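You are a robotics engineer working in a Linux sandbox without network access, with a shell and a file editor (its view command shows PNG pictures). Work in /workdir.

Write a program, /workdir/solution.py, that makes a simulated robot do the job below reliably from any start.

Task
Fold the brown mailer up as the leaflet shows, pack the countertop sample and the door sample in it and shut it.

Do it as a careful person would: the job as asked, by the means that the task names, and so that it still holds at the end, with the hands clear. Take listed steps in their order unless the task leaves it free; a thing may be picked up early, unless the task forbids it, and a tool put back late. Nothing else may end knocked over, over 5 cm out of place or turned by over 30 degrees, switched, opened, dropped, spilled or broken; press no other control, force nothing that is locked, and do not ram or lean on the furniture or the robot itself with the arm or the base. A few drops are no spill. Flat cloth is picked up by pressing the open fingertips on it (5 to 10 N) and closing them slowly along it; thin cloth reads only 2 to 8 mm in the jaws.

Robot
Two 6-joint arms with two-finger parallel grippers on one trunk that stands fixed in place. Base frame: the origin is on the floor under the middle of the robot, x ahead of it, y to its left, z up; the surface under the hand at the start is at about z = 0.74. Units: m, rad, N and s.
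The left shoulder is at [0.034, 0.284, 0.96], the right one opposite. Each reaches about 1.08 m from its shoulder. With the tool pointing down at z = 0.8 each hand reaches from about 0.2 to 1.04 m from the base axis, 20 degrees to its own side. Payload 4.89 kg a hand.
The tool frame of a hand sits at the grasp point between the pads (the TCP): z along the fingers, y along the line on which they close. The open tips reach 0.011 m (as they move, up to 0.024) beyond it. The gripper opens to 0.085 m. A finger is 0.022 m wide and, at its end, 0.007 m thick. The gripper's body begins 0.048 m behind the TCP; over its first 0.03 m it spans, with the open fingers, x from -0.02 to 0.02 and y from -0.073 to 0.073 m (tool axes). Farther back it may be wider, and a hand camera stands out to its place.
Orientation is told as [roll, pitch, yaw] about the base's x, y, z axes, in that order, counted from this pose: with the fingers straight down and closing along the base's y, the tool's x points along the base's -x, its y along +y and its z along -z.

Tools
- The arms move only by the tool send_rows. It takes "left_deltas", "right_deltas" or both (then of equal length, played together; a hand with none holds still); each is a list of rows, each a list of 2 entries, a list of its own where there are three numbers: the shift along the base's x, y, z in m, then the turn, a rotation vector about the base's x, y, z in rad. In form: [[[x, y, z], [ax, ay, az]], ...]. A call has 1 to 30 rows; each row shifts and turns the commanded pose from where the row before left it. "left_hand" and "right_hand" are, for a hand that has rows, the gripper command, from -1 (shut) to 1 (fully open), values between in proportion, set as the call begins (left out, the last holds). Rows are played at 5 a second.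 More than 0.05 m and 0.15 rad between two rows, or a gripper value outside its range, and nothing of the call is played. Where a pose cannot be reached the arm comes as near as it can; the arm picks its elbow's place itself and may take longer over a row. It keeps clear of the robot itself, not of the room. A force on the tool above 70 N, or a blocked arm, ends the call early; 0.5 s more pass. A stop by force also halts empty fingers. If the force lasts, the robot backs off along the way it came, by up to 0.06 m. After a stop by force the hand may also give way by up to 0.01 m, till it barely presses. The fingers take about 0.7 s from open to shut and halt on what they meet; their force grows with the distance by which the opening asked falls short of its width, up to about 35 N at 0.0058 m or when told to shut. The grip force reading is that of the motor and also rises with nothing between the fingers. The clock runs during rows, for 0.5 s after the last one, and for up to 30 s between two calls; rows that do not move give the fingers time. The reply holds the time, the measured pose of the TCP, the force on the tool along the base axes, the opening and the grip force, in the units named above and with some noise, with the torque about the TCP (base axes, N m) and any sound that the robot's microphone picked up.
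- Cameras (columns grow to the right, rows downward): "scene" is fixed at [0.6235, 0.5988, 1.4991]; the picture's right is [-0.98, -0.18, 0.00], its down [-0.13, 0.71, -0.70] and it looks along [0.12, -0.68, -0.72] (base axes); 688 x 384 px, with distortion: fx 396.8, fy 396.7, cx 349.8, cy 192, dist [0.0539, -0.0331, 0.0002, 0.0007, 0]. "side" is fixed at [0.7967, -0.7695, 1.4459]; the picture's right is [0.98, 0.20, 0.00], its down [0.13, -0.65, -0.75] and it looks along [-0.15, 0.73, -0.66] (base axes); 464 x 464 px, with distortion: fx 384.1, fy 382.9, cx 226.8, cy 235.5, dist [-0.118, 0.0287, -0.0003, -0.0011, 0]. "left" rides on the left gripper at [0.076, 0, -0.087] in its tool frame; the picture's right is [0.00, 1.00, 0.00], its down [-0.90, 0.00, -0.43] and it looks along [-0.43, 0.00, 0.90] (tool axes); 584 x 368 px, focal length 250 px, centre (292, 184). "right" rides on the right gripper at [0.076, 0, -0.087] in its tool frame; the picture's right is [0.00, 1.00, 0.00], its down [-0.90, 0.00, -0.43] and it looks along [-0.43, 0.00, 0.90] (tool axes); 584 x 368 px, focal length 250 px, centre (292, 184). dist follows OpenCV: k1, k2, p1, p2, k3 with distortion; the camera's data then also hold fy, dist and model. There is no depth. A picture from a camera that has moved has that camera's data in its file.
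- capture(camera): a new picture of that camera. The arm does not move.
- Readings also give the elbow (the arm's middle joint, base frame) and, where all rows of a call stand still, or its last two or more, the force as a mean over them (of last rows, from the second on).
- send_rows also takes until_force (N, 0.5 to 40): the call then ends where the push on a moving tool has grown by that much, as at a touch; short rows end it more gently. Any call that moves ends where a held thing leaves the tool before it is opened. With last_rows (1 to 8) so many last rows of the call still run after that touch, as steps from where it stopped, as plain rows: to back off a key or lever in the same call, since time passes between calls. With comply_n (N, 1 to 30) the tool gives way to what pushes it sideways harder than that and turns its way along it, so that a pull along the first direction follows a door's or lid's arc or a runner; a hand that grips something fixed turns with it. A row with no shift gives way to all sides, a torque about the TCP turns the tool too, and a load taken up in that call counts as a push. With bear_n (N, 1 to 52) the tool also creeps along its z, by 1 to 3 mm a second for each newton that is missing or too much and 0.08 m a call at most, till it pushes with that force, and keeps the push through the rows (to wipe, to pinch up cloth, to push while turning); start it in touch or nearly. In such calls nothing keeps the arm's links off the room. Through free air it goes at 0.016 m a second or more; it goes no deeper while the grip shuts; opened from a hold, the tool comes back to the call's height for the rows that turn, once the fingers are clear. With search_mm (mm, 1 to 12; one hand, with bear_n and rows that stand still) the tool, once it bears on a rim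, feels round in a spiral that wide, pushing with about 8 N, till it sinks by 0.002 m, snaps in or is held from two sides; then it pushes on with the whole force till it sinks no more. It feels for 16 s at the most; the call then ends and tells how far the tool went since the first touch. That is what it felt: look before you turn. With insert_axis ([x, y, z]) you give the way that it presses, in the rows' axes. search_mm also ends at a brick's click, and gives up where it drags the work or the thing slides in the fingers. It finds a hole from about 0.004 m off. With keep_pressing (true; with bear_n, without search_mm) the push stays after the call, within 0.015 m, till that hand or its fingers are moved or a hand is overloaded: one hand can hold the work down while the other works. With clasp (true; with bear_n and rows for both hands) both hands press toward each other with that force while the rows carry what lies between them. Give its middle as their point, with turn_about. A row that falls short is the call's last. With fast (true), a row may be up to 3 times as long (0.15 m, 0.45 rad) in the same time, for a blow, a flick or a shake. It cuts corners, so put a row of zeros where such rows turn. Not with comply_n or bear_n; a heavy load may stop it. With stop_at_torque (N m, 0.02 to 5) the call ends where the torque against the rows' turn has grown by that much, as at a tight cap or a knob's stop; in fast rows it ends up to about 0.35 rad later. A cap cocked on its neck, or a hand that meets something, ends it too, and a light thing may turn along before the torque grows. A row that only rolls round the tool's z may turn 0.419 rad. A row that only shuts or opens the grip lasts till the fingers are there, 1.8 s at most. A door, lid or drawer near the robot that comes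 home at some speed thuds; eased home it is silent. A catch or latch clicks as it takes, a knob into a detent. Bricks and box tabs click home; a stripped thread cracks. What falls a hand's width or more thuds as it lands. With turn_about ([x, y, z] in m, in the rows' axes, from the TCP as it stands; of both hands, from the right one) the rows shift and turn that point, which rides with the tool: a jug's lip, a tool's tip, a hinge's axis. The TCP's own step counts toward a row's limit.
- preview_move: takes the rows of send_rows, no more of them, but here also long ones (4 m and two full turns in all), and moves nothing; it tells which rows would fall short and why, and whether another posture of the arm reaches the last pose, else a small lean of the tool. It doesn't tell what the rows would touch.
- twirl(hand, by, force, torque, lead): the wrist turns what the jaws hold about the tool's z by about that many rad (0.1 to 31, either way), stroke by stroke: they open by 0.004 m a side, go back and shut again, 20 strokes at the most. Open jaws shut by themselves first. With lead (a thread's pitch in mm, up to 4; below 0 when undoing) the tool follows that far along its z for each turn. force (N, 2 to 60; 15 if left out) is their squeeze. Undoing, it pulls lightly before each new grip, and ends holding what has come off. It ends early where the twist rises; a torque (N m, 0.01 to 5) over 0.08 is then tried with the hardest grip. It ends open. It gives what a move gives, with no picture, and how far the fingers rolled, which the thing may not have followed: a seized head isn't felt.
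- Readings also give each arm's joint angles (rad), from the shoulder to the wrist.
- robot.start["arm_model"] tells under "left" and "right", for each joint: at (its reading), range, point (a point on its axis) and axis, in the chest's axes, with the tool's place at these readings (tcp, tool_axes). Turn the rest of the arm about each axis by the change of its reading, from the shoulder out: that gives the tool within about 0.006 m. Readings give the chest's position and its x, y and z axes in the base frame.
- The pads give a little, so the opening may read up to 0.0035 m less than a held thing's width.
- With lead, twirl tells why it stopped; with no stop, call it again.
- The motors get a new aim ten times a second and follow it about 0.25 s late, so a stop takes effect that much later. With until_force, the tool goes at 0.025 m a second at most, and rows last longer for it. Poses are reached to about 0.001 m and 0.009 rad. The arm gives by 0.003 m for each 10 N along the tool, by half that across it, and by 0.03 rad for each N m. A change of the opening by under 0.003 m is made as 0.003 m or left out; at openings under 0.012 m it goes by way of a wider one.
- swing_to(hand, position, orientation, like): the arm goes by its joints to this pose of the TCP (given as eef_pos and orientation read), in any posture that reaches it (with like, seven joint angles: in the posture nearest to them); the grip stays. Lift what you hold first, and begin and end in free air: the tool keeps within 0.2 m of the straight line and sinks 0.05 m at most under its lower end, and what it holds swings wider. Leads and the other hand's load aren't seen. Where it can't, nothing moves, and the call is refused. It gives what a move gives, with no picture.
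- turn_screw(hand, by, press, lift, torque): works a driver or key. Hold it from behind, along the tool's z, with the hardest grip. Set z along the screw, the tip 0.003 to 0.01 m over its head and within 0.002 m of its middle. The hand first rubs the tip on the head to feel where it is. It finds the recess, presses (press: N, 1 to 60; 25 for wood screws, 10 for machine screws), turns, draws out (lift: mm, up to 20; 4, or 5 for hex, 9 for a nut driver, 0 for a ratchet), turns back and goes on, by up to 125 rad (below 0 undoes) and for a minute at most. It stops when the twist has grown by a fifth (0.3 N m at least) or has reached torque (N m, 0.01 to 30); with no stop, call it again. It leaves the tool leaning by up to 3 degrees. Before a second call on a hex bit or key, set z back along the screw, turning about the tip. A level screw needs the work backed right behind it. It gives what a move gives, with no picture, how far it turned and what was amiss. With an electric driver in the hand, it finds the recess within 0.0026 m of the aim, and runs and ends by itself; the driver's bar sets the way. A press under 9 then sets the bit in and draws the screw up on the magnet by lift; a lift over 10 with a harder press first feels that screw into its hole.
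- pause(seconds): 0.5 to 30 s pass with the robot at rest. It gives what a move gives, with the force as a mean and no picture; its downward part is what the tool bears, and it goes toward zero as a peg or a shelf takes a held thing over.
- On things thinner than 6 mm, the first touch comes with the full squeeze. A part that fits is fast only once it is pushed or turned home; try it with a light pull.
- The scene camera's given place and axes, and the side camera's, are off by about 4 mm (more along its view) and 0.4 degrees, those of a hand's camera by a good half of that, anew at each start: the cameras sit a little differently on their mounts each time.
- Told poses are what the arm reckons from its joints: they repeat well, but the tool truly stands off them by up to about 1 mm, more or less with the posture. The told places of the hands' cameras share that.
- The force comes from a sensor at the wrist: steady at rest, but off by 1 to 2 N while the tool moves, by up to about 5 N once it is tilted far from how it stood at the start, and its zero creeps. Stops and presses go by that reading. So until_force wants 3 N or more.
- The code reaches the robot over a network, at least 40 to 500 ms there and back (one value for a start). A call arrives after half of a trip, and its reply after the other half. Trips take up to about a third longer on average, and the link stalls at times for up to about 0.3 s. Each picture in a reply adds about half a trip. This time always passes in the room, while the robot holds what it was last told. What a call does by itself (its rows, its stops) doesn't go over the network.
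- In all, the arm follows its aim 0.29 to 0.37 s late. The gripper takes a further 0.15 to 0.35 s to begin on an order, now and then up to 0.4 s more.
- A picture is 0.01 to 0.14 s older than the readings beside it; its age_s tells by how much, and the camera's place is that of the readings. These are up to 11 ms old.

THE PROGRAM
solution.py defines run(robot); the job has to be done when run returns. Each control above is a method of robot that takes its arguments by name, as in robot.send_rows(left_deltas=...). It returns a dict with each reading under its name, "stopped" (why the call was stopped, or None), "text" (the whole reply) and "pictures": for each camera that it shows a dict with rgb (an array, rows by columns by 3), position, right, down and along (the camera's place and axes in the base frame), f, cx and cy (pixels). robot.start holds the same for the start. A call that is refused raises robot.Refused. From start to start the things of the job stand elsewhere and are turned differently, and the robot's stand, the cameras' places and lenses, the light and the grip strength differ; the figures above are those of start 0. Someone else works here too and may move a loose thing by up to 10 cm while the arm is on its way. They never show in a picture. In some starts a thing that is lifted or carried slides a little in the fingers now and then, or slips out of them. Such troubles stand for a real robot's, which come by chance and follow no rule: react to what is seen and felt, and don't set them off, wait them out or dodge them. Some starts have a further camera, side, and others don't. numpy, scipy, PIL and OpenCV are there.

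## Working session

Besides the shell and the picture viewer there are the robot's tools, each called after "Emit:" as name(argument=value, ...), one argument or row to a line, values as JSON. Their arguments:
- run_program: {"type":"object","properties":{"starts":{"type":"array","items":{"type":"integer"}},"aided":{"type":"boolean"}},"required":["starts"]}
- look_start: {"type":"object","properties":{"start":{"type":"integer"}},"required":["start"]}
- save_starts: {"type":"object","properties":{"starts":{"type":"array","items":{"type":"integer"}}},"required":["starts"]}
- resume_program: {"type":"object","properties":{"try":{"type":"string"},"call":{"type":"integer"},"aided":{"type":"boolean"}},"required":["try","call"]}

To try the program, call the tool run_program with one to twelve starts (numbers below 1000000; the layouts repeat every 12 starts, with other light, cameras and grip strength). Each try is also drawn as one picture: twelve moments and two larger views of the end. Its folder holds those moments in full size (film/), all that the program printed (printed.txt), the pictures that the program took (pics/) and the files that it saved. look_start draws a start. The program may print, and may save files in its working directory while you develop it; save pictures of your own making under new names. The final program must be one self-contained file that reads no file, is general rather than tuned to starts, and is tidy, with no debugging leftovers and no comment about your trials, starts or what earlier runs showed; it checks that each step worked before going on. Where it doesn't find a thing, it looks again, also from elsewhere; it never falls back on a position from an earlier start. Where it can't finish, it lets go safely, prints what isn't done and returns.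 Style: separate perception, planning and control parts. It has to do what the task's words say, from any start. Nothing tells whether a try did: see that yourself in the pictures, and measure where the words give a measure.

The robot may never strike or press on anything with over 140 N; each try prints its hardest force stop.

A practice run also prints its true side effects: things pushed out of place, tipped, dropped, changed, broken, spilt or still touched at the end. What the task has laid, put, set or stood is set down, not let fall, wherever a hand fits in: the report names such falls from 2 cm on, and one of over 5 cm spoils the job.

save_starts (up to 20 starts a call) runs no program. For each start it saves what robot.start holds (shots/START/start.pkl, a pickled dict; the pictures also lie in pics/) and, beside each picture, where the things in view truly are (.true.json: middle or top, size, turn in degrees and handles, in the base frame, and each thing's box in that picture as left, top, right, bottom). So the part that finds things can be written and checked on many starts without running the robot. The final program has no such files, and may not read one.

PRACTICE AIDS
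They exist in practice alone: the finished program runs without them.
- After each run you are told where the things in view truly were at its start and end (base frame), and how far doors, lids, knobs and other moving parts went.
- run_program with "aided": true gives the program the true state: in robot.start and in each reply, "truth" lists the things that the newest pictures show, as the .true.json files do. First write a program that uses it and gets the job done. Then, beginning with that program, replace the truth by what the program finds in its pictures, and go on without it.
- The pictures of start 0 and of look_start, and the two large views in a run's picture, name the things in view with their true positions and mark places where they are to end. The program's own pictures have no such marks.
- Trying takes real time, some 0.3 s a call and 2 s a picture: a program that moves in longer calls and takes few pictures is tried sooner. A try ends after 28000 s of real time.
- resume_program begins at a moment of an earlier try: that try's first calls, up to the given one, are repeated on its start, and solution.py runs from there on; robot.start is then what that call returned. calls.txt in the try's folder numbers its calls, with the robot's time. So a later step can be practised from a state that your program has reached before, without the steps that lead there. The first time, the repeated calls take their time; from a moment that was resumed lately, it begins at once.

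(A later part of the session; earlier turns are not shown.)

```bash
cd /workdir && sed -n 1,215p src/4_control.py
```

```text
# ======================================================================================
# Control
# ======================================================================================

class Arms:
    """Plays tool paths on the robot and keeps track of the commanded poses."""

    def __init__(self, robot):
        self.robot, self.reply = robot, robot.start
        self.aim, self.clicks, self.carrier = {}, 0, None
        self.settle(*HANDS)

    def pose(self, hand):
        turn = Rotation.from_euler("xyz", self.reply[hand + "_orientation"]).as_matrix()
        return Pose(vec(*self.reply[hand + "_eef_pos"]) * 1000, turn @ DOWN)

    def force(self, hand):
        return vec(*self.reply[hand + "_wrist_force"])

    def opening(self, hand):
        return self.reply[hand + "_opening"] * 1000

    def joints(self):
        return {hand: np.degrees(self.reply[hand + "_joint angles"]) for hand in HANDS}

    def settle(self, *hands):
        """Count further moves from where the hands are now."""
        for hand in hands:
            self.aim[hand] = self.pose(hand)

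    def picture(self, camera):
        return self.robot.capture(camera=camera)["pictures"][camera]

    def move_both(self, paths, openings=None, step=45, turn=8, **options):
        """Follow {hand: [poses]}; tells whether a touch that was asked for ended the move."""
        rows = path_rows({hand: self.aim[hand] for hand in paths}, paths, step, turn)
        grips = {hand + "_hand": min(2 * opening / FULL_OPENING - 1, 1)
                 for hand, opening in (openings or {}).items()}
        false_alarms = 0
        while rows:
            batch, rows = rows[:30], rows[30:]
            self.send(batch, {**grips, **options})
            stop = self.reply["stopped"]
            if stop:
                self.settle(*paths)
            if self.carrier and self.opening(self.carrier) < SAMPLE[1] - 8:
                self.carrier = None
                raise Trouble("the sample is not in the fingers")
            if not stop:
                continue
            if "until_force" in options and "left the tool" not in stop:
                return True
            false_alarms += 1
            if "left the tool" not in stop or false_alarms > 3:
                raise Trouble("the arm was stopped: " + stop)
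            gaps = [sum(np.linalg.norm(row[h].p - self.aim[h].p) for h in paths) for row in batch]
            rest = batch[min(int(np.argmin(gaps)) + 1, len(batch) - 1):] + rows
            rows = path_rows({hand: self.aim[hand] for hand in paths},
                             {hand: [row[hand] for row in rest] for hand in paths}, 45, 8)
        return False

    def send(self, rows, options):
        deltas = {hand + "_deltas": [] for hand in rows[0]}
        for row in rows:
            for hand, pose in row.items():
                last, self.aim[hand] = self.aim[hand], pose
                deltas[hand + "_deltas"].append([((pose.p - last.p) / 1000).tolist(),
                                                 turn_between(last.R, pose.R).tolist()])
        self.reply = self.robot.send_rows(**deltas, **options)
        self.clicks += sum(line.count("click") for line in self.reply["text"].splitlines()
                           if line.startswith("heard"))
        for line in self.reply["text"].splitlines():
            if "out of reach" in line:
                self.settle(*rows[0])
                raise Trouble(line)

    def move(self, hand, *poses, opening=None, **options):
        return self.move_both({hand: poses}, None if opening is None else {hand: opening}, **options)

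    def wait(self, hand, rows=3, **options):
        self.move(hand, *[self.aim[hand]] * rows, **options)

    def grip(self, openings):
        self.move_both({hand: [self.aim[hand]] * 3 for hand in openings}, openings)

    def press(self, hand, newtons, direction=-UP, rows=6, **options):
        self.wait(hand, rows, bear_n=newtons, insert_axis=direction.tolist(), **options)
        self.settle(hand)

    def hold_down(self, hand, newtons=35):
        """Pin the work to the table, without a sideways push that would make it creep."""
        before = self.force(hand)
        self.press(hand, newtons, keep_pressing=True)
        for _ in range(3):
            sideways = (self.force(hand) - before) * (1, 1, 0)
            if np.linalg.norm(sideways) < 2:
                break
            eased = self.aim[hand]
            self.move(hand, *[Pose(eased.p + 0.3 * sideways, eased.R)] * 3, bear_n=newtons,
                      keep_pressing=True, insert_axis=[0, 0, -1])
            self.settle(hand)
        if self.force(hand)[2] - before[2] < newtons / 2:
            raise Trouble("nothing was there to hold down")

    def lift_off(self, hand, height=15):
        """End a press; the robot's own aim lies about a centimetre under the tool."""
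        self.settle(hand)
        self.move(hand, raised(self.aim[hand], height + 10), step=8)
        self.settle(hand)


class Skills:
    """The hand work on the mailer.  Each skill starts and ends with the hands in free air."""

    def __init__(self, arms, table):
        self.arms, self.table = arms, table

    def shift(self, box, hand, u, v, z, **options):
        self.arms.move(hand, box.shifted(self.arms.aim[hand], u, v, z), **options)

    def stand_aside(self, hand, *places):
        """Park the idle hand well to its own side of the places where the other one works."""
        y = SIDE[hand] * (260 + max(SIDE[hand] * place[1] for place in places))
        self.arms.move(hand, Pose(vec(560, y, self.table.frame.origin[2] + 290), DOWN))

    def pinch_card(self, *hands):
        self.arms.grip({hand: 0 for hand in hands})
        if not all(1.2 < self.arms.opening(hand) < 7 for hand in hands):
            raise Trouble("the fingers missed the card")

    # ---- Moving the flat blank ----

    def slide_blank(self, stroke):
        arms = self.arms
        arms.move_both(stroke.above, {hand: 0 for hand in HANDS})
        arms.move_both({hand: [raised(poses[0], 14)] for hand, poses in stroke.down.items()}, step=25)
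        if arms.move_both(stroke.down, step=4, until_force=6):
            raise Trouble("a finger came down on something")
        arms.move_both({hand: poses[:1] for hand, poses in stroke.along.items()}, step=4)
        arms.move_both(stroke.along, step=11, turn=3)
        arms.move_both({hand: poses[:1] for hand, poses in stroke.away.items()}, step=4)
        arms.move_both({hand: poses[1:] for hand, poses in stroke.away.items()})

    # ---- Front and back wall ----

    @staticmethod
    def behind_wall(box, end, angle, radius, v, R):
        """Fingertips on the outer face of the back (end 1) or front (end -1) wall."""
        along, normal = vec(end * cos(angle), 0, sin(angle)), vec(end * sin(angle), 0, -cos(angle))
        return box.tips_against(vec(end * HALF_U, v, CARD / 2) + radius * along, normal, R)

    def raise_back(self, box):
        """Tip the blank over the table's edge, get a finger under the lid and swing it up."""
        arms, scoop = self.arms, pointing(-88, 20, -90)

        def press(u, z):
            return box.tips_over(u, -10, z, pointing(0, np.interp(u, (-108, -5), (60, 55))), FULL_OPENING)

        arms.move_both({"right": [press(-108, 60), press(-108, 8)],
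                        "left": [box.tips_over(265, 130, 130, scoop), box.tips_over(270, 110, 36, scoop)]},
                       {"right": FULL_OPENING, "left": 0})
        arms.move("right", press(-108, CARD - 0.345 * (edge_u(self.table, box, -10) + 113)), step=4)
        arms.move("left", box.tips_over(265, 52, 36, scoop), step=20)
        arms.move("right", press(-108, 15), step=5)
        arms.move("right", press(-5, 30), step=30)
        arms.move("right", press(-5, 4), step=8)
        arms.hold_down("right")
        arms.move("left", *[self.behind_wall(box, 1, a, 208, 52, scoop) for a in np.linspace(20, 125, 18)])
        arms.move("left", *[self.behind_wall(box, 1, a, 208, 52, scoop) for a in np.linspace(125, 45, 10)])
        self.shift(box, "left", 0, 130, 40)
        arms.lift_off("right", 40)

    def raise_front(self, box):
        """Lift the overhanging front wall from below."""
        arms, R = self.arms, pointing(-25, 56)

        def hold(z):
            return box.tips_over(24, 47, z, DOWN, 80)

        arms.move_both({"right": [box.tips_over(-140, -130, 150, pointing(0, 75)), box.tips_over(-155, -62, 40, R)],
                        "left": [box.shifted(hold(120), -25, 40, 0), hold(30)]}, {"left": 80, "right": 0})
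        arms.move("left", hold(4), step=10)
        arms.hold_down("left")
        arms.move("right", box.tips_over(-142, -62, -20, R), box.tips_over(-128, -68, -28, R), step=20)
        arms.move("right", *[self.behind_wall(box, -1, a, 48, -68, R) for a in np.linspace(0, 95, 6)])
        arms.move("right", *[self.behind_wall(box, -1, a, 48, -68, R) for a in np.linspace(90, 30, 3)])
        self.shift(box, "right", -15, -20, 70)
        arms.lift_off("left", 15)
        self.shift(box, "left", -15, 40, 80)

    def crease_wall(self, box, end):
        """Bend the back or front wall far over, so that it springs back to about upright."""
        arms, hand = self.arms, "left" if end > 0 else "right"
        holder = OTHER[hand]

        def hold(z):
            return box.tips_over(12, -end * 192, z, rx(end * 12) @ rz(end * 90) @ DOWN, 76)

        def at(angle, radius=54):
            if end > 0:
                R = pointing(-135, np.interp(angle, (70, 130), (24, 65)), -90)
            else:
                R = pointing(-25, np.interp(angle, (60, 130), (53, 60)))
            return self.behind_wall(box, end, angle, radius, 35 if end > 0 else 15, R)

        if end > 0:
            way_in = [box.tips_over(20, 220, 150, pointing(-90, 55, -90)),
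                      box.tips_over(100, 215, 90, pointing(-110, 45, -90)), box.shifted(at(43, 50), 20, 120, 15)]
        else:
            way_in = [box.tips_over(-125, -90, 130, pointing(-10, 68)), box.shifted(at(35), -15, 0, 10)]
        first = 43 if end > 0 else 35
        arms.move_both({holder: [hold(90)], hand: way_in[:1]}, {holder: 76, hand: 0})
        arms.move(holder, hold(4), step=25)
        arms.hold_down(holder)
        arms.move(hand, *way_in[1:], at(first, 50))
```

```bash
cd /workdir && sed -n 112,165p src/2_see.py; cat dev/dry.py dev/t6.py dev/ed.py dev/load.py
```

```text
    def placed(self, placements):
        """Rim points, their outward directions and their plates' normals in the room."""
        R = np.array([R for R, _ in placements])[self.owners]
        t = np.array([t for _, t in placements])[self.owners]
        return (np.einsum("nij,nj->ni", R, self.points) + t,
                np.einsum("nij,nj->ni", R, self.outward), R[:, :, 2])

    def distances(self, placements, eye, rays):
        """How far each ray from the eye runs till it meets each plate; inf for a miss."""
        lengths = np.full((len(placements), len(rays)), np.inf)
        for k, ((R, t), (normals, offsets)) in enumerate(zip(placements, self.sides)):
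            start, along = (eye - t) @ R, rays @ R
            length = (self.thickness / 2 - start[2]) / (along[:, 2] + 1e-9)
            met = start[:2] + along[:, :2] * length[:, None]
            hit = (length > 0) & (met @ normals.T <= offsets + 0.7).all(1)
            lengths[k, hit] = length[hit]
        return lengths

    def gaps(self, placements, points):
        """Rough distance from each point to the nearest plate."""
        gaps = []
        for (R, t), (normals, offsets) in zip(placements, self.sides):
            flat = (points - t) @ R
            beyond = (flat[:, :2] @ normals.T - offsets).max(1)
            above = np.abs(flat[:, 2] - self.thickness / 2) - self.thickness / 2
            gaps.append(np.hypot(np.maximum(beyond, 0), np.maximum(above, 0)))
        return np.min(gaps, 0)


MAILER_PLATES = Plates([panel.outline for panel in PANELS.values()], CARD, 6)
SAMPLE_OUTLINE = np.array([(-1, -1), (1, -1), (1, 1), (-1, 1)]) * SAMPLE[:2] / 2
# The countertop sample is grey all over; of the door sample only the top face is.
SAMPLE_PLATES = {"countertop sample": Plates([SAMPLE_OUTLINE], SAMPLE[2], 3),
                 "door sample": Plates([SAMPLE_OUTLINE], 1.0, 3)}
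Rims = namedtuple("Rims", "index face pixels normals outer")


def visible_rims(view, plates, placements):
    """The rim points that the view should show, and which of them border the background."""
    points, outward, normals = plates.placed(placements)
    eye = view.camera().p
    rays, ranges = unit(points - eye), np.linalg.norm(points - eye, axis=1)
    away = unit(np.cross(rays, np.cross(outward, normals)))
    away *= np.sign((away * outward).sum(1, keepdims=True) + 1e-9)
    face = np.sign((away * normals).sum(1)) * plates.thickness / 2
    edge = points + normals * face[:, None]
    own = np.arange(len(placements))[:, None] == plates.owners
    before = np.where(own, np.inf, plates.distances(placements, eye, unit(edge - away * 2 - eye)))
    beside = np.where(own, np.inf, plates.distances(placements, eye, unit(edge + away * 4 - eye)))
    behind, neighbour = beside.min(0), beside.argmin(0)
    slant = np.abs((np.array([R[:, 2] for R, _ in placements])[neighbour] * normals).sum(1))
    seamless = (slant > cos(35)) & (behind < ranges + 25)
    shown = (before.min(0) > ranges - 6) & (behind > ranges - 6) & ~seamless
    pixels = view.project(edge)
"""Dry run of the real program on a recorded survey: python3 dev/dry.py 036_start3 [-v]"""
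import sys,os,glob,time; sys.path.insert(0,'/workdir/dev')
import kin; from load import *
exec(''.join(open(f).read() for f in sorted(glob.glob('/workdir/src/*.py'))))
np.set_printoptions(precision=1,suppress=True,linewidth=200)
REN={'front wall':'Fw','back wall':'Bw','tuck flap':'tuckflap','lid':'lid','base':'base'}
for h,S in(('left','L'),('right','R')): REN.update({h+' back ear':S+'Be',h+' front ear':S+'Fe',h+' wing':S+'lidwg',h+' outer wall':S+'ow',h+' wall top':S+'wt',h+' inner wall':S+'iw'})
class Dry:
    class Refused(Exception): pass
    def __init__(s,T,edge):
        s.q={h:kin.ARM[h].q0.copy() for h in kin.ARM}; s.op={h:0.085 for h in s.q}; s.t=0; s.edge=edge; s.n=0; s.F={h:0 for h in s.q}; s.shut={h:0 for h in s.q}
        s.cmd={h:kin.ARM[h].fk(s.q[h])[:2] for h in s.q}; s.start={**kin.ST,**s.reply()}; s.T=T; s.seg=[]; s.pics=[]
    def reply(s,stop=None):
        r={'time':s.t,'stopped':stop,'text':''}
        for h in s.q:
            p,R=s.cmd[h]; r[h+'_eef_pos']=p.copy(); r[h+'_orientation']=Rotation.from_matrix(R@DOWN).as_euler('xyz'); r[h+'_opening']=s.op[h]
            r[h+'_wrist_force']=vec(0,0,s.F[h]); r[h+'_joint angles']=np.insert(s.q[h],2,0)
        return r
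    def where(s):
        f=sys._getframe(2)
        while f:
            if isinstance(f.f_locals.get('self'),(Skills,Job)) and f.f_code.co_name not in('shift','views_from','view','pinch_card','overbend'): return f.f_code.co_name
            f=f.f_back
    def send_rows(s,**a):
        w=s.where(); n=max(len(a.get(h+'_deltas',[])) for h in s.q); s.n+=1
        if not s.seg or s.seg[-1]['name']!=w: s.seg.append(dict(name=w,arms=(9,''),own=9,tab=9,body=9,err=0,dq=0,near={},t=0,box=s.job.box,rows=[]))
        g=s.seg[-1]
        for h in s.q:
            if h+'_hand' in a:
                s.op[h]=(a[h+'_hand']+1)*0.0425
                if s.op[h]<1e-4 and (not np.any(a[h+'_deltas']) or w=='roll_side'): s.op[h]={'take':0.05,'roll_side':0.009}.get(w,0.003)
            if h+'_deltas' in a: s.F[h]=a.get('bear_n',0)
        for i in range(n):
            for h in s.q:
                if h+'_deltas' in a:
                    d,t=a[h+'_deltas'][i]; assert np.linalg.norm(d)<=0.0501 and np.linalg.norm(t)<=0.1501
                    p,R=s.cmd[h]; s.cmd[h]=(p+d,Rotation.from_rotvec(t).as_matrix()@R)
                    q,e=kin.ARM[h].ik(*s.cmd[h],s.q[h]); g['dq']=max(g['dq'],np.abs(q-s.q[h]).max()); s.q[h]=q; g['err']=max(g['err'],e)
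            if i%2 and i<n-1: continue
            c,o,S,G=kin.clearance(s.q,s.op); g['arms']=min(g['arms'],c); g['own']=min(g['own'],o[0])
            for h in s.q:
                k=S[h][0][S[h][0][:,0]+S[h][0][:,3]>s.edge]; t=S[h][0][[m in('fore','w1','w2','w3') for m in S[h][1]]]; gg=G[h][(kin.gpoints(s.op[h])[:,2]<-0.015)&(G[h][:,0]>s.edge)]
                b1,b2=(np.hypot(np.maximum(t[:,0]-0.115,0),np.maximum(np.abs(t[:,1])-0.15,0))-t[:,3]).min(),(np.hypot(np.maximum(t[:,0]-0.12,0),np.maximum(t[:,2]-0.824,0))-0.102).min(); g['body']=min(g['body'],b1,b2)
                if min(b1,b2)<0.008 and '-b' in sys.argv: print('    body',w,s.n,i,h,'trunk %.0f plate %.0f'%(b1*1e3,b2*1e3),s.job.box.local(s.cmd[h][0]*1e3),kin.ARM[h].fk(s.q[h])[2][3:5].ravel()*1e3)
                g['tab']=min([g['tab']]+list(gg[:,2]-0.74)+list(k[:,2]-k[:,3]-0.74))
                if h+'_deltas' in a: g['rows'].append((h,np.vstack([np.c_[G[h][::3],np.zeros(len(G[h][::3]))],S[h][0]])*1000,s.n))
            if '%s:%d'%(w,s.n) in sys.argv and i==n-1:
                b=s.job.box; im=kin.views(kin.scene(s.q,s.op,{REN[k]:v for k,v in b.folds.items()},b.origin/1000,b.axes,s.edge)); s.pics.append(im)
        g['t']+=n*0.2+0.8; s.t+=n*0.2+0.8; return s.reply()
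    def report(s,after):
        for g in s.seg:
            near={}; box=after if g['name']=='look' else g['box']; pl=box.placements(); pa=after.placements()
            for (name,panel),side in zip(PANELS.items(),MAILER_PLATES.sides):
                if name=='base' or (g['name']!='look' and np.abs(pl[name][0]-pa[name][0]).max()>0.3): continue
                for h,P,n in g['rows']:
                    f=(P[:,:3]-pl[name][1])@pl[name][0]; d=(np.hypot(np.maximum((f[:,:2]@side[0].T-side[1]).max(1),0),np.maximum(np.abs(f[:,2]-1.4)-1.4,0))-P[:,3]).min(); k=h[0]+':'+REN[name]
                    if d<6 and d<near.get(k,(99,))[0]: near[k]=(d,n)
            obst=[(n.split()[0],Frame(vec(*t['centre'])*1000,t['yaw']),vec(*t['size'])*500) for n,t in s.T.items() if 'size' in t and 'centre' in t and not n.startswith('brown') and 'sample' not in n]
            obst+=[(n[:4],Frame(f.origin+UP*9.5,f.yaw),SAMPLE/2) for n,f in s.job.samples.items()] if g['name'] not in('take','set_down','park','pick') else []
            for name,f,half in obst:
                for h,P,n in g['rows']:
                    d=(np.linalg.norm(np.maximum(np.abs(f.local(P[:,:3]))-half,0),axis=1)-P[:,3]).min(); k=h[0]+':'+name
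                    if d<25 and d<near.get(k,(99,))[0]: near[k]=(d,n)
            bad=g['arms'][0]<0.02 or g['own']<0.015 or g['body']<0.005 or g['tab']<0.008 or g['err']>0.002 or g['dq']>0.45
            if '-v' in sys.argv or bad or any(k[2:] not in REN.values() for k in near) or (near and g['name'] in('look','pick','park','put_in')):
                print('%-16s %3.0fs arms %4.0f %-11s own %4.0f body %4.0f table %4.0f ik %.3f dq %.2f  %s'%(g['name'],g['t'],g['arms'][0]*1e3,g['arms'][1],g['own']*1e3,g['body']*1e3,min(g['tab']*1e3,999),g['err'],g['dq'],' '.join('%s=%.0f#%d'%(k,*v) for k,v in near.items())))
        s.seg=[]
def spot_samples_dry(views,frame,*a,**k): return {J.want:frame}
class DryJob(Job):
    def view(self,hand): return None
    def read_mailer(self,views,guess,expected,*a): guess=guess.folded(expected); self.robot.report(guess); return guess
    def check_hold(self,name,grasp): return grasp
    def pick(self,name): self.want=name; return super().pick(name)
    def survey(self):
        global spot_samples
        vs=[View(r['pic'],self.mounts[r.get('hand') or r['tag'].split()[1]],Pose(*r['pose'])) for r in R[:8]]
        b,f=spot_blank(vs[:2],740); self.box,f=calibrate(vs,self.mounts,b); edge=find_table_edge(vs[2:6],self.box); self.samples=spot_samples(vs,edge)
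        self.table=map_table(vs,edge,self.box,self.samples.values(),{h:0 for h in HANDS}); self.skills=Skills(self.arms,self.table); spot_samples=spot_samples_dry
        print('edge',edge.origin,edge.yaw,'span',free_span(self.table,self.box),'goal',work_place(self.table,self.box).origin,{n:(f.origin[:2],round(f.yaw)) for n,f in self.samples.items()})
        im=np.dstack([self.table.free*120+np.minimum(self.table.room,130)]*3).astype(np.uint8)[::-1,::-1]; cv2.imwrite('/workdir/v/map_%s.png'%sys.argv[1],im)
    def park(self,name,avoid): super().park(name,avoid); print('   parked',name,self.samples[name].origin,round(self.samples[name].yaw))
if __name__=='__main__':
    R=load(sys.argv[1]); T={}; [T.update(r['truth']) for r in R[:9]]; s=int(sys.argv[1].split('start')[1])%12
    if os.path.exists('/workdir/dev/dry_extra.py'): exec(open('/workdir/dev/dry_extra.py').read())
    d=Dry(T,0.57 if s in(1,5,6) else 0.52); J=d.job=DryJob(d); t0=time.time()
    sb=Skills.slide_blank
    def slide(self,st): print('   stroke to',st.end.origin,round(st.end.yaw)); sb(self,st)
    Skills.slide_blank=slide
    J.run(); d.report(J.box); print('calls',d.n,'robot time %.0f'%d.t,'cpu %.0f'%(time.time()-t0))
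    if d.pics: cv2.imwrite('/workdir/v/dry.png',np.vstack(d.pics)[:,:,::-1])
import sys; sys.path.insert(0,'/workdir/dev'); import kin,glob
exec(''.join(open(f).read() for f in sorted(glob.glob('/workdir/src/*.py'))))
def metric(h,pose):
    A=kin.ARM[h]; q=A.q0.copy(); p0,R0=A.fk(q)[:2]
    for row in path_rows({h:Pose(p0*1000,R0)},{h:[pose]},60,15): q,e=A.ik(row[h].p/1000,row[h].R,q)
    S,n=kin.spheres(h,q); t=S[[m in('fore','w1','w2','w3') for m in n]]
    return 1e3*(np.hypot(np.maximum(t[:,0]-0.115,0),np.maximum(np.abs(t[:,1])-0.15,0))-t[:,3]).min(),1e3*(np.hypot(np.maximum(t[:,0]-0.12,0),np.maximum(t[:,2]-0.824,0))-0.102).min()
if __name__=='__main__':
  for y in(-25,40):
    box=Mailer((543,y,740),0)
    for h in HANDS:
      print(h,y,'raise_front; eff dip 58')
      for az in(-50,-40,-25,-10,0,10,25,40,50):
        dip=np.degrees(np.arctan(np.tan(np.radians(58))*cos(az))); R=pointing(az,dip)
        print('  az',az,'dip %.0f'%dip,'%.0f %.0f'%metric(h,box.tips_over(-128,50*SIDE[h],-28,R)),end=' |')
      print()
  box=Mailer((543,-25,740),0)
  for dip in(55,58,61,64): print('presser',dip,metric('right',box.tips_over(-108,-10,-28,pointing(0,dip),85)))
def sub(path,pairs):
    s=open(path).read()
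    for a,b in pairs:
        if isinstance(a,tuple):
            i=s.index(a[0]); j=s.index(a[1],i) if a[1] else len(s); s=s[:i]+b+s[j:]
        else:
            assert s.count(a)==1,(path,a,s.count(a)); s=s.replace(a,b)
    open(path,'w').write(s)
import pickle, cv2, numpy as np, glob
def load(d):
    out=[]
    with open(glob.glob('/workdir/runs/'+d)[0]+'/rec.pkl','rb') as f:
        while True:
            try: r=pickle.load(f)
            except EOFError: break
            r['pic']['rgb']=cv2.imdecode(np.frombuffer(r['pic']['png'],np.uint8),1); out.append(r)
    return out
def sheet(ims,cols,path,scale=1):
    h=max(i.shape[0] for i in ims); w=max(i.shape[1] for i in ims)
    ims=[cv2.copyMakeBorder(i,0,h-i.shape[0],0,w-i.shape[1],0) for i in ims]; ims+=[ims[0]*0]*(-len(ims)%cols)
    im=np.vstack([np.hstack(ims[i:i+cols]) for i in range(0,len(ims),cols)])[:,:,::-1]
    cv2.imwrite('/workdir/v/'+path,im if scale==1 else cv2.resize(im,None,fx=scale,fy=scale,interpolation=cv2.INTER_AREA if scale<1 else cv2.INTER_CUBIC))
```

```bash
cd /workdir && cat dev/kin.py; ls runs | tail -12; cat runs/038_start2/printed.txt | tail; tail -30 runs/038_start2/log.txt
```

```text
"""Offline model: arm kinematics, clearances, drawings."""
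import numpy as np, pickle, cv2
from scipy.spatial.transform import Rotation as Rot
from scipy.spatial import ConvexHull
ST=pickle.load(open('/workdir/shots/0/start.pkl','rb'))
CH=np.array([0,0,0.96]); J=[0,1,3,4,5,6]
def rod(a,t):
    K=np.array([[0,-a[2],a[1]],[a[2],0,-a[0]],[-a[1],a[0],0]]); return np.eye(3)+np.sin(t)*K+(1-np.cos(t))*K@K
class Arm:
    def __init__(s,h):
        m=ST['arm_model'][h]; s.q0=np.array(m['at'])[J]; s.rng=np.array(m['range'])[J]
        s.pt=np.array(m['point'])[J]+CH; s.ax=np.array(m['axis'])[J]; s.ax/=np.linalg.norm(s.ax,axis=1)[:,None]
        s.tcp=np.array(m['tcp'])+CH; s.R=Rot.from_matrix(np.array(m['tool_axes']).T).as_matrix()
    def fk(s,q):
        R=np.eye(3); t=np.zeros(3); P=[];A=[]
        for i in range(6):
            P.append(R@s.pt[i]+t); A.append(R@s.ax[i])
            r=rod(s.ax[i],q[i]-s.q0[i]); t=t+R@(s.pt[i]-r@s.pt[i]); R=R@r
        return R@s.tcp+t,R@s.R,np.array(P),np.array(A)
    def jac(s,q):
        p,R,P,A=s.fk(q); return np.vstack([np.cross(A,p-P).T,A.T])
    def ik(s,p,R,q):
        q=q.copy()
        for it in range(30):
            p1,R1,P,A=s.fk(q); e=np.r_[p-p1,Rot.from_matrix(R@R1.T).as_rotvec()]
            if np.linalg.norm(e)<1e-4: break
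            Jm=np.vstack([np.cross(A,p1-P).T,A.T]); dq=np.linalg.solve(Jm.T@Jm+1e-4*np.eye(6),Jm.T@e)
            q=np.clip(q+dq*min(1,0.4/np.abs(dq).max()),s.rng[:,0],s.rng[:,1])
        return q,np.linalg.norm(e)
    def capsules(s,q):
        p,R,P,A=s.fk(q); x=p-0.242*R[:,2]
        n=P[4]-P[3]; n/=np.linalg.norm(n); m=x-P[4]; m/=np.linalg.norm(m)
        el=P[2]+n*0.135
        return [(P[1],el,0.058,'upper'),(el,P[2]-0.0*n,0.06,'elbow'),(P[2],P[3],0.045,'fore'),(P[3]-0.02*n,P[4],0.042,'w1'),(P[4]-0.02*m,x,0.042,'w2'),(x-0.02*R[:,2],p-0.13*R[:,2],0.04,'w3')]
ARM={h:Arm(h) for h in('left','right')}
def box(x0,x1,y0,y1,z0,z1): return np.array([[x,y,z] for x in(x0,x1) for y in(y0,y1) for z in(z0,z1)],float)
def prism(yz,hx): return np.array([[x,y,z] for x in(-hx,hx) for y,z in yz],float)
def link(a,b,r,hx):
    return prism([(c[0]+r*np.cos(t),c[1]+r*np.sin(t)) for c in(a,b) for t in np.arange(8)*np.pi/4],hx)
def tipz(op):
    y=op*500-5.5; return 11+np.sqrt(57.5**2-y*y)-44
def gripper(op):
    """convex parts in tool frame, mm"""
    y=op*500; tz=tipz(op); j=np.array([y+7.7,tz-44.5]); c=j+[18,-6.5]
    a=np.array([30.6,-83.5])-[0,5]; d=np.linalg.norm(c-a); l1,l2=31.7,47.7+4
    an=np.arctan2(*(c-a)[::-1])-np.arccos(np.clip((l1*l1+d*d-l2*l2)/(2*l1*d),-1,1)); e=a+l1*np.array([np.cos(an),np.sin(an)])
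    half=[box(-11,11,y,y+7,tz-37.5,tz),prism([(y+6,tz-6),(y+11,tz-6),(y+13,tz-12),(y+13,tz-38),(y+6,tz-38)],8),link(j,c,6,13.5),link(j,(13.2,-80),6,19.5),link(c,e,6,12),link(a,e,6,6)]
    parts=half+[p*[1,-1,1] for p in half]
    t=np.arange(12)*np.pi/6; ring=lambda r,z:np.c_[r*np.cos(t),r*np.sin(t),np.full(12,z)]
    parts+=[np.vstack([ring(38,-160),ring(38,-100),box(-17,17,-40,40,-85,-80),box(-15,15,-20,20,-52,-50)]),box(-55,-30,-17,17,-122,-85),box(63,100,-16,16,-117,-85),box(36,70,-5,5,-127,-103)]
    return parts
def surf(v,st=8):
    h=ConvexHull(v); o=[]
    for f in h.simplices:
        for i in range(3):
            a,b=v[f[i]],v[f[(i+1)%3]]; n=int(np.linalg.norm(a-b)/st)+2; o.append(np.linspace(a,b,n))
    return np.unique(np.round(np.vstack(o),0),axis=0)
_gp={}
def gpoints(op):
    k=round(op*200)
    if k not in _gp: _gp[k]=np.vstack([surf(v) for v in gripper(k/200)])/1000
    return _gp[k]
from scipy.spatial import cKDTree
def spheres(h,q):
    o=[];n=[]
    for a,b,r,nm in ARM[h].capsules(q):
        k=int(np.linalg.norm(a-b)/0.015)+2; o.append(np.c_[np.linspace(a,b,k),np.full(k,r)]); n+=[nm]*k
    return np.vstack(o),n
def clearance(q,op):
    S={};G={}
    for h in ARM:
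        S[h]=spheres(h,q[h]); p,R,_,_=ARM[h].fk(q[h]); G[h]=gpoints(op[h])@R.T+p
    a,b=S['left'][0],S['right'][0]
    d=np.linalg.norm(a[:,None,:3]-b[None,:,:3],axis=2)-a[:,3:]-b[:,3]; i,j=np.unravel_index(d.argmin(),d.shape)
    best=[(d.min(),S['left'][1][i]+'-'+S['right'][1][j])]
    T={h:cKDTree(G[h]) for h in G}
    best.append((T['left'].query(G['right'][::2])[0].min(),'grip-grip'))
    for h,o in(('left','right'),('right','left')):
        d=T[h].query(S[o][0][:,:3])[0]-S[o][0][:,3]; best.append((d.min(),h[0]+'grip-'+S[o][1][d.argmin()]))
    own=[]
    for h in ARM:
        k=[i for i,n in enumerate(S[h][1]) if n in('upper','fore','elbow')]; s=S[h][0][k]
        own.append(((T[h].query(s[:,:3])[0]-s[:,3]).min(),h[0]+'own'))
    return min(best),min(own),S,G
# mailer panels: name, parent, hinge point, axis, outline (flat coords)
def mirror(o): return [(u,-v) for u,v in o]
def rect(u0,u1,v0,v1): return [(u0,v0),(u1,v0),(u1,v1),(u0,v1)]
PAN=[('base',None,None,None,rect(-61.5,61.5,-98,98)),('Fw','base',(-61.5,0),(0,1),rect(-126,-61.5,-94,94)),('Bw','base',(61.5,0),(0,-1),rect(61.5,127,-94,94)),
 ('lid','Bw',(127,0),(0,-1),rect(127,245,-86.5,86.5)),('tuckflap','lid',(245,0),(0,-1),[(245,-83),(285,-83),(298,-77),(303.5,-63),(303.5,63),(298,77),(285,83),(245,83)])]
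for S_,sg in(('L',1),('R',-1)):
    f=(lambda o:o) if sg>0 else mirror; ear=[(63.5,94),(125,94),(123,125),(109.5,151),(67,151),(63.5,147)]
    PAN+=[(S_+'Be','Bw',(0,94*sg),(sg,0),f(ear)),(S_+'Fe','Fw',(0,94*sg),(sg,0),f([(-u,v) for u,v in ear])),
     (S_+'lidwg','lid',(0,86.5*sg),(sg,0),f([(129,86.5),(238,86.5),(219,141.5),(179,141.5),(160,131),(146,120),(137,110),(131,100)])),
     (S_+'ow','base',(0,98*sg),(sg,0),f(rect(-62.5,62.5,98,162.5))),(S_+'wt',S_+'ow',(0,162.5*sg),(sg,0),f(rect(-58.5,58.5,162.5,170))),(S_+'iw',S_+'wt',(0,170*sg),(sg,0),f([(-58.5,170),(58.5,170),(56.5,233),(-56.5,233)]))]
def mailer(ang):
    T={};o={}
    for n,par,hp,ax,out in PAN:
        if par is None: R,t=np.eye(3),np.zeros(3)
        else:
            r=rod(np.array([*ax,0.]),np.radians(ang.get(n,0))); c=np.array([*hp,1.4]); R0,t0=T[par]; R,t=R0@r,t0+R0@(c-r@c)
        T[n]=(R,t); o[n]=np.array([[u,v,z] for z in(0,2.8) for u,v in out])@R.T+t
    return o
def draw(parts,az,el,c,scale=1.3,size=(420,420)):
    """parts: [(verts mm, colour)], orthographic z-buffer"""
    az,el=np.radians([az,el]); f=np.array([np.cos(el)*np.cos(az),np.cos(el)*np.sin(az),-np.sin(el)]); r=np.array([np.sin(az),-np.cos(az),0]); dn=np.cross(f,r)
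    M=np.array([r,dn,f]); im=np.full((size[1],size[0],3),255,np.uint8); zb=np.full(im.shape[:2],1e9); yy,xx=np.mgrid[:size[1],:size[0]]; idm=np.zeros(im.shape[:2],int)
    for k,(v,col) in enumerate(parts):
        q=(v-c)@M.T*scale+[size[0]/2,size[1]/2,0]; h=ConvexHull(q)
        for t,e in zip(h.simplices,h.equations):
            if e[2]>-1e-3: continue
            m=np.zeros(im.shape[:2],np.uint8); cv2.fillConvexPoly(m,np.round(q[t,:2]*16).astype(np.int32),1,shift=4); m=m>0
            if not m.any(): continue
            z=np.clip(-(e[0]*xx[m]+e[1]*yy[m]+e[3])/e[2],q[t,2].min(),q[t,2].max()); w=z<zb[m]; iy,ix=yy[m][w],xx[m][w]
            zb[iy,ix]=z[w]; im[iy,ix]=np.array(col)*(0.55+0.45*abs(e[:3]@[0.3,0.5,0.81])); idm[iy,ix]=k+1
    ed=(idm!=np.roll(idm,1,0))|(idm!=np.roll(idm,1,1)); im[ed]=im[ed]*0.5
    return im
def caps(a,b,r):
    d=np.random.RandomState(0).randn(40,3); d/=np.linalg.norm(d,axis=1)[:,None]; return np.vstack([a+r*d,b+r*d])
def scene(q,op,ang,o,M,edge):
    L=lambda P:(P-o)@M*1000
    parts=[(L(box(edge,edge+0.5,o[1]-0.4,o[1]+0.4,0.70,0.7399)),(150,140,140))]+[(v,(230,180,110)) for v in mailer(ang).values()]
    for h,col in(('left',(90,140,230)),('right',(230,100,100))):
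        p,R,_,_=ARM[h].fk(q[h]); parts+=[(L(v/1000@R.T+p),col) for v in gripper(op[h])]
        parts+=[(L(caps(a,b,r)),col) for a,b,r,n in ARM[h].capsules(q[h])[2:]]
    return parts
def views(parts,c=(0,0,60),scale=0.9,vs=((0,0),(90,0),(0,90),(215,30))):
    return np.hstack([draw(parts,a,e,np.array(c),scale,(380,380)) for a,e in vs])
036_start10
036_start2
036_start3
036_start7
037_start1
037_start2
037_start3
037_start6
038_start1
038_start2
038_start3
038_start6
held [ 2.   0.  -0.9] [ 0.  2. -0.] 0.71
held [ 0.3 -0.  -0.8] [-0.   1.4  0. ] 0.75
fold the left ears: left hand out of reach, approached as far as the arm can: row 10 (row 10: the arm would meet the robot's body; short by 0.005 m and 0.017 rad)
Stopped: left hand out of reach, approached as far as the arm can: row 1 (row 1: the arm would meet the robot's body; short by 0.008 m and 0.0 rad).
Not done: fold the left ears; roll the left side; roll the right side; slide the box onto the table; pack the samples; shut the lid.
152 294s fold_ear: r [-26 -175 70] F[-1 -1 -2] o0 | RFe=87
153 296s unpin_base: l [-2 35 35] F[0 0 -1] o24 | STOP stopped in row 4 (left hand): the held thing left the tool;
154 297s unpin_base: l [0 33 52] F[0 0 0] o34 |
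155 300s unpin_base: l [-25 143 172] F[0 0 -1] o34 |
156 302s look: l [-60 129 255] F[0 1 -2] o85 r [-68 -117 255] F[0 -1 -1] o85 |
   LOOK 0.7s [544.3  61.5] 2.5 Fw=74 Bw=78 LBe=-23 LFe=-16 RBe=88 RFe=86
   err [-0.6  1.6] -0.5 
== 4 fold the left ears from call 158
159 306s pin_base: l [-16 206 133] F[0 2 -3] o0 r [-23 -69 165] F[0 0 0] o34 |
160 309s pin_base: r [-3 -33 65] F[0 0 0] o34 |
161 310s pin_base: r [2 -33 29] F[0 0 0] o34 |
162 312s pin_base: r [2 -32 27] F[-8 -3 36] o36 |
163 314s pin_base: r [2 -33 27] F[0 -2 34] o36 |
164 316s pin_base: r [2 -33 27] F[0 -2 34] o36 |
165 318s fold_ear: l [107 130 34] F[0 2 -4] o0 |
166 323s fold_ear: l [47 72 45] F[-1 2 -2] o0 | Bw=70 LBe=167
167 326s fold_ear: l [30 176 75] F[0 2 -4] o0 | LBe=88
168 329s fold_ear: l [-108 130 32] F[1 2 -3] o0 |
169 334s fold_ear: l [-48 72 45] F[1 2 -3] o0 | Fw=71 LFe=172
170 337s fold_ear: l [-32 176 76] F[0 2 -4] o0 | LFe=90
171 340s straighten_back: l [155 123 116] F[0 2 -5] o0 |
172 341s straighten_back: l [105 123 140] F[0 1 -4] o0 | Bw=81
173 342s straighten_back: l [82 123 144] F[0 2 -5] o0 | Bw=91
174 345s straighten_back: l [110 198 139] F[0 2 -5] o0 | Bw=86
175 348s straighten_front: l [-128 123 98] F[0 2 -2] o0 |
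!! fold the left ears: left hand out of reach, approached as far as the arm can: row 10 (row 10: the arm would meet the robot's body; short by 0.005 m and 0.017 rad)
176 350s back_away: l [-127 122 98] F[0 2 -2] o14 r [2 -33 24] F[2 -2 30] o48 |
177 352s back_away: l [-127 122 98] F[1 2 -2] o14 r [0 -34 25] F[6 1 13] o46 | brown@[544 60 741 -87 0]
!! Stopped: left hand out of reach, approached as far as the arm can: row 1 (row 1: the arm would meet the robot's body; short by 0.008 m and 0.0 rad).
!! Not done: fold the left ears; roll the left side; roll the right side; slide the box onto the table; pack the samples; shut the lid.
```

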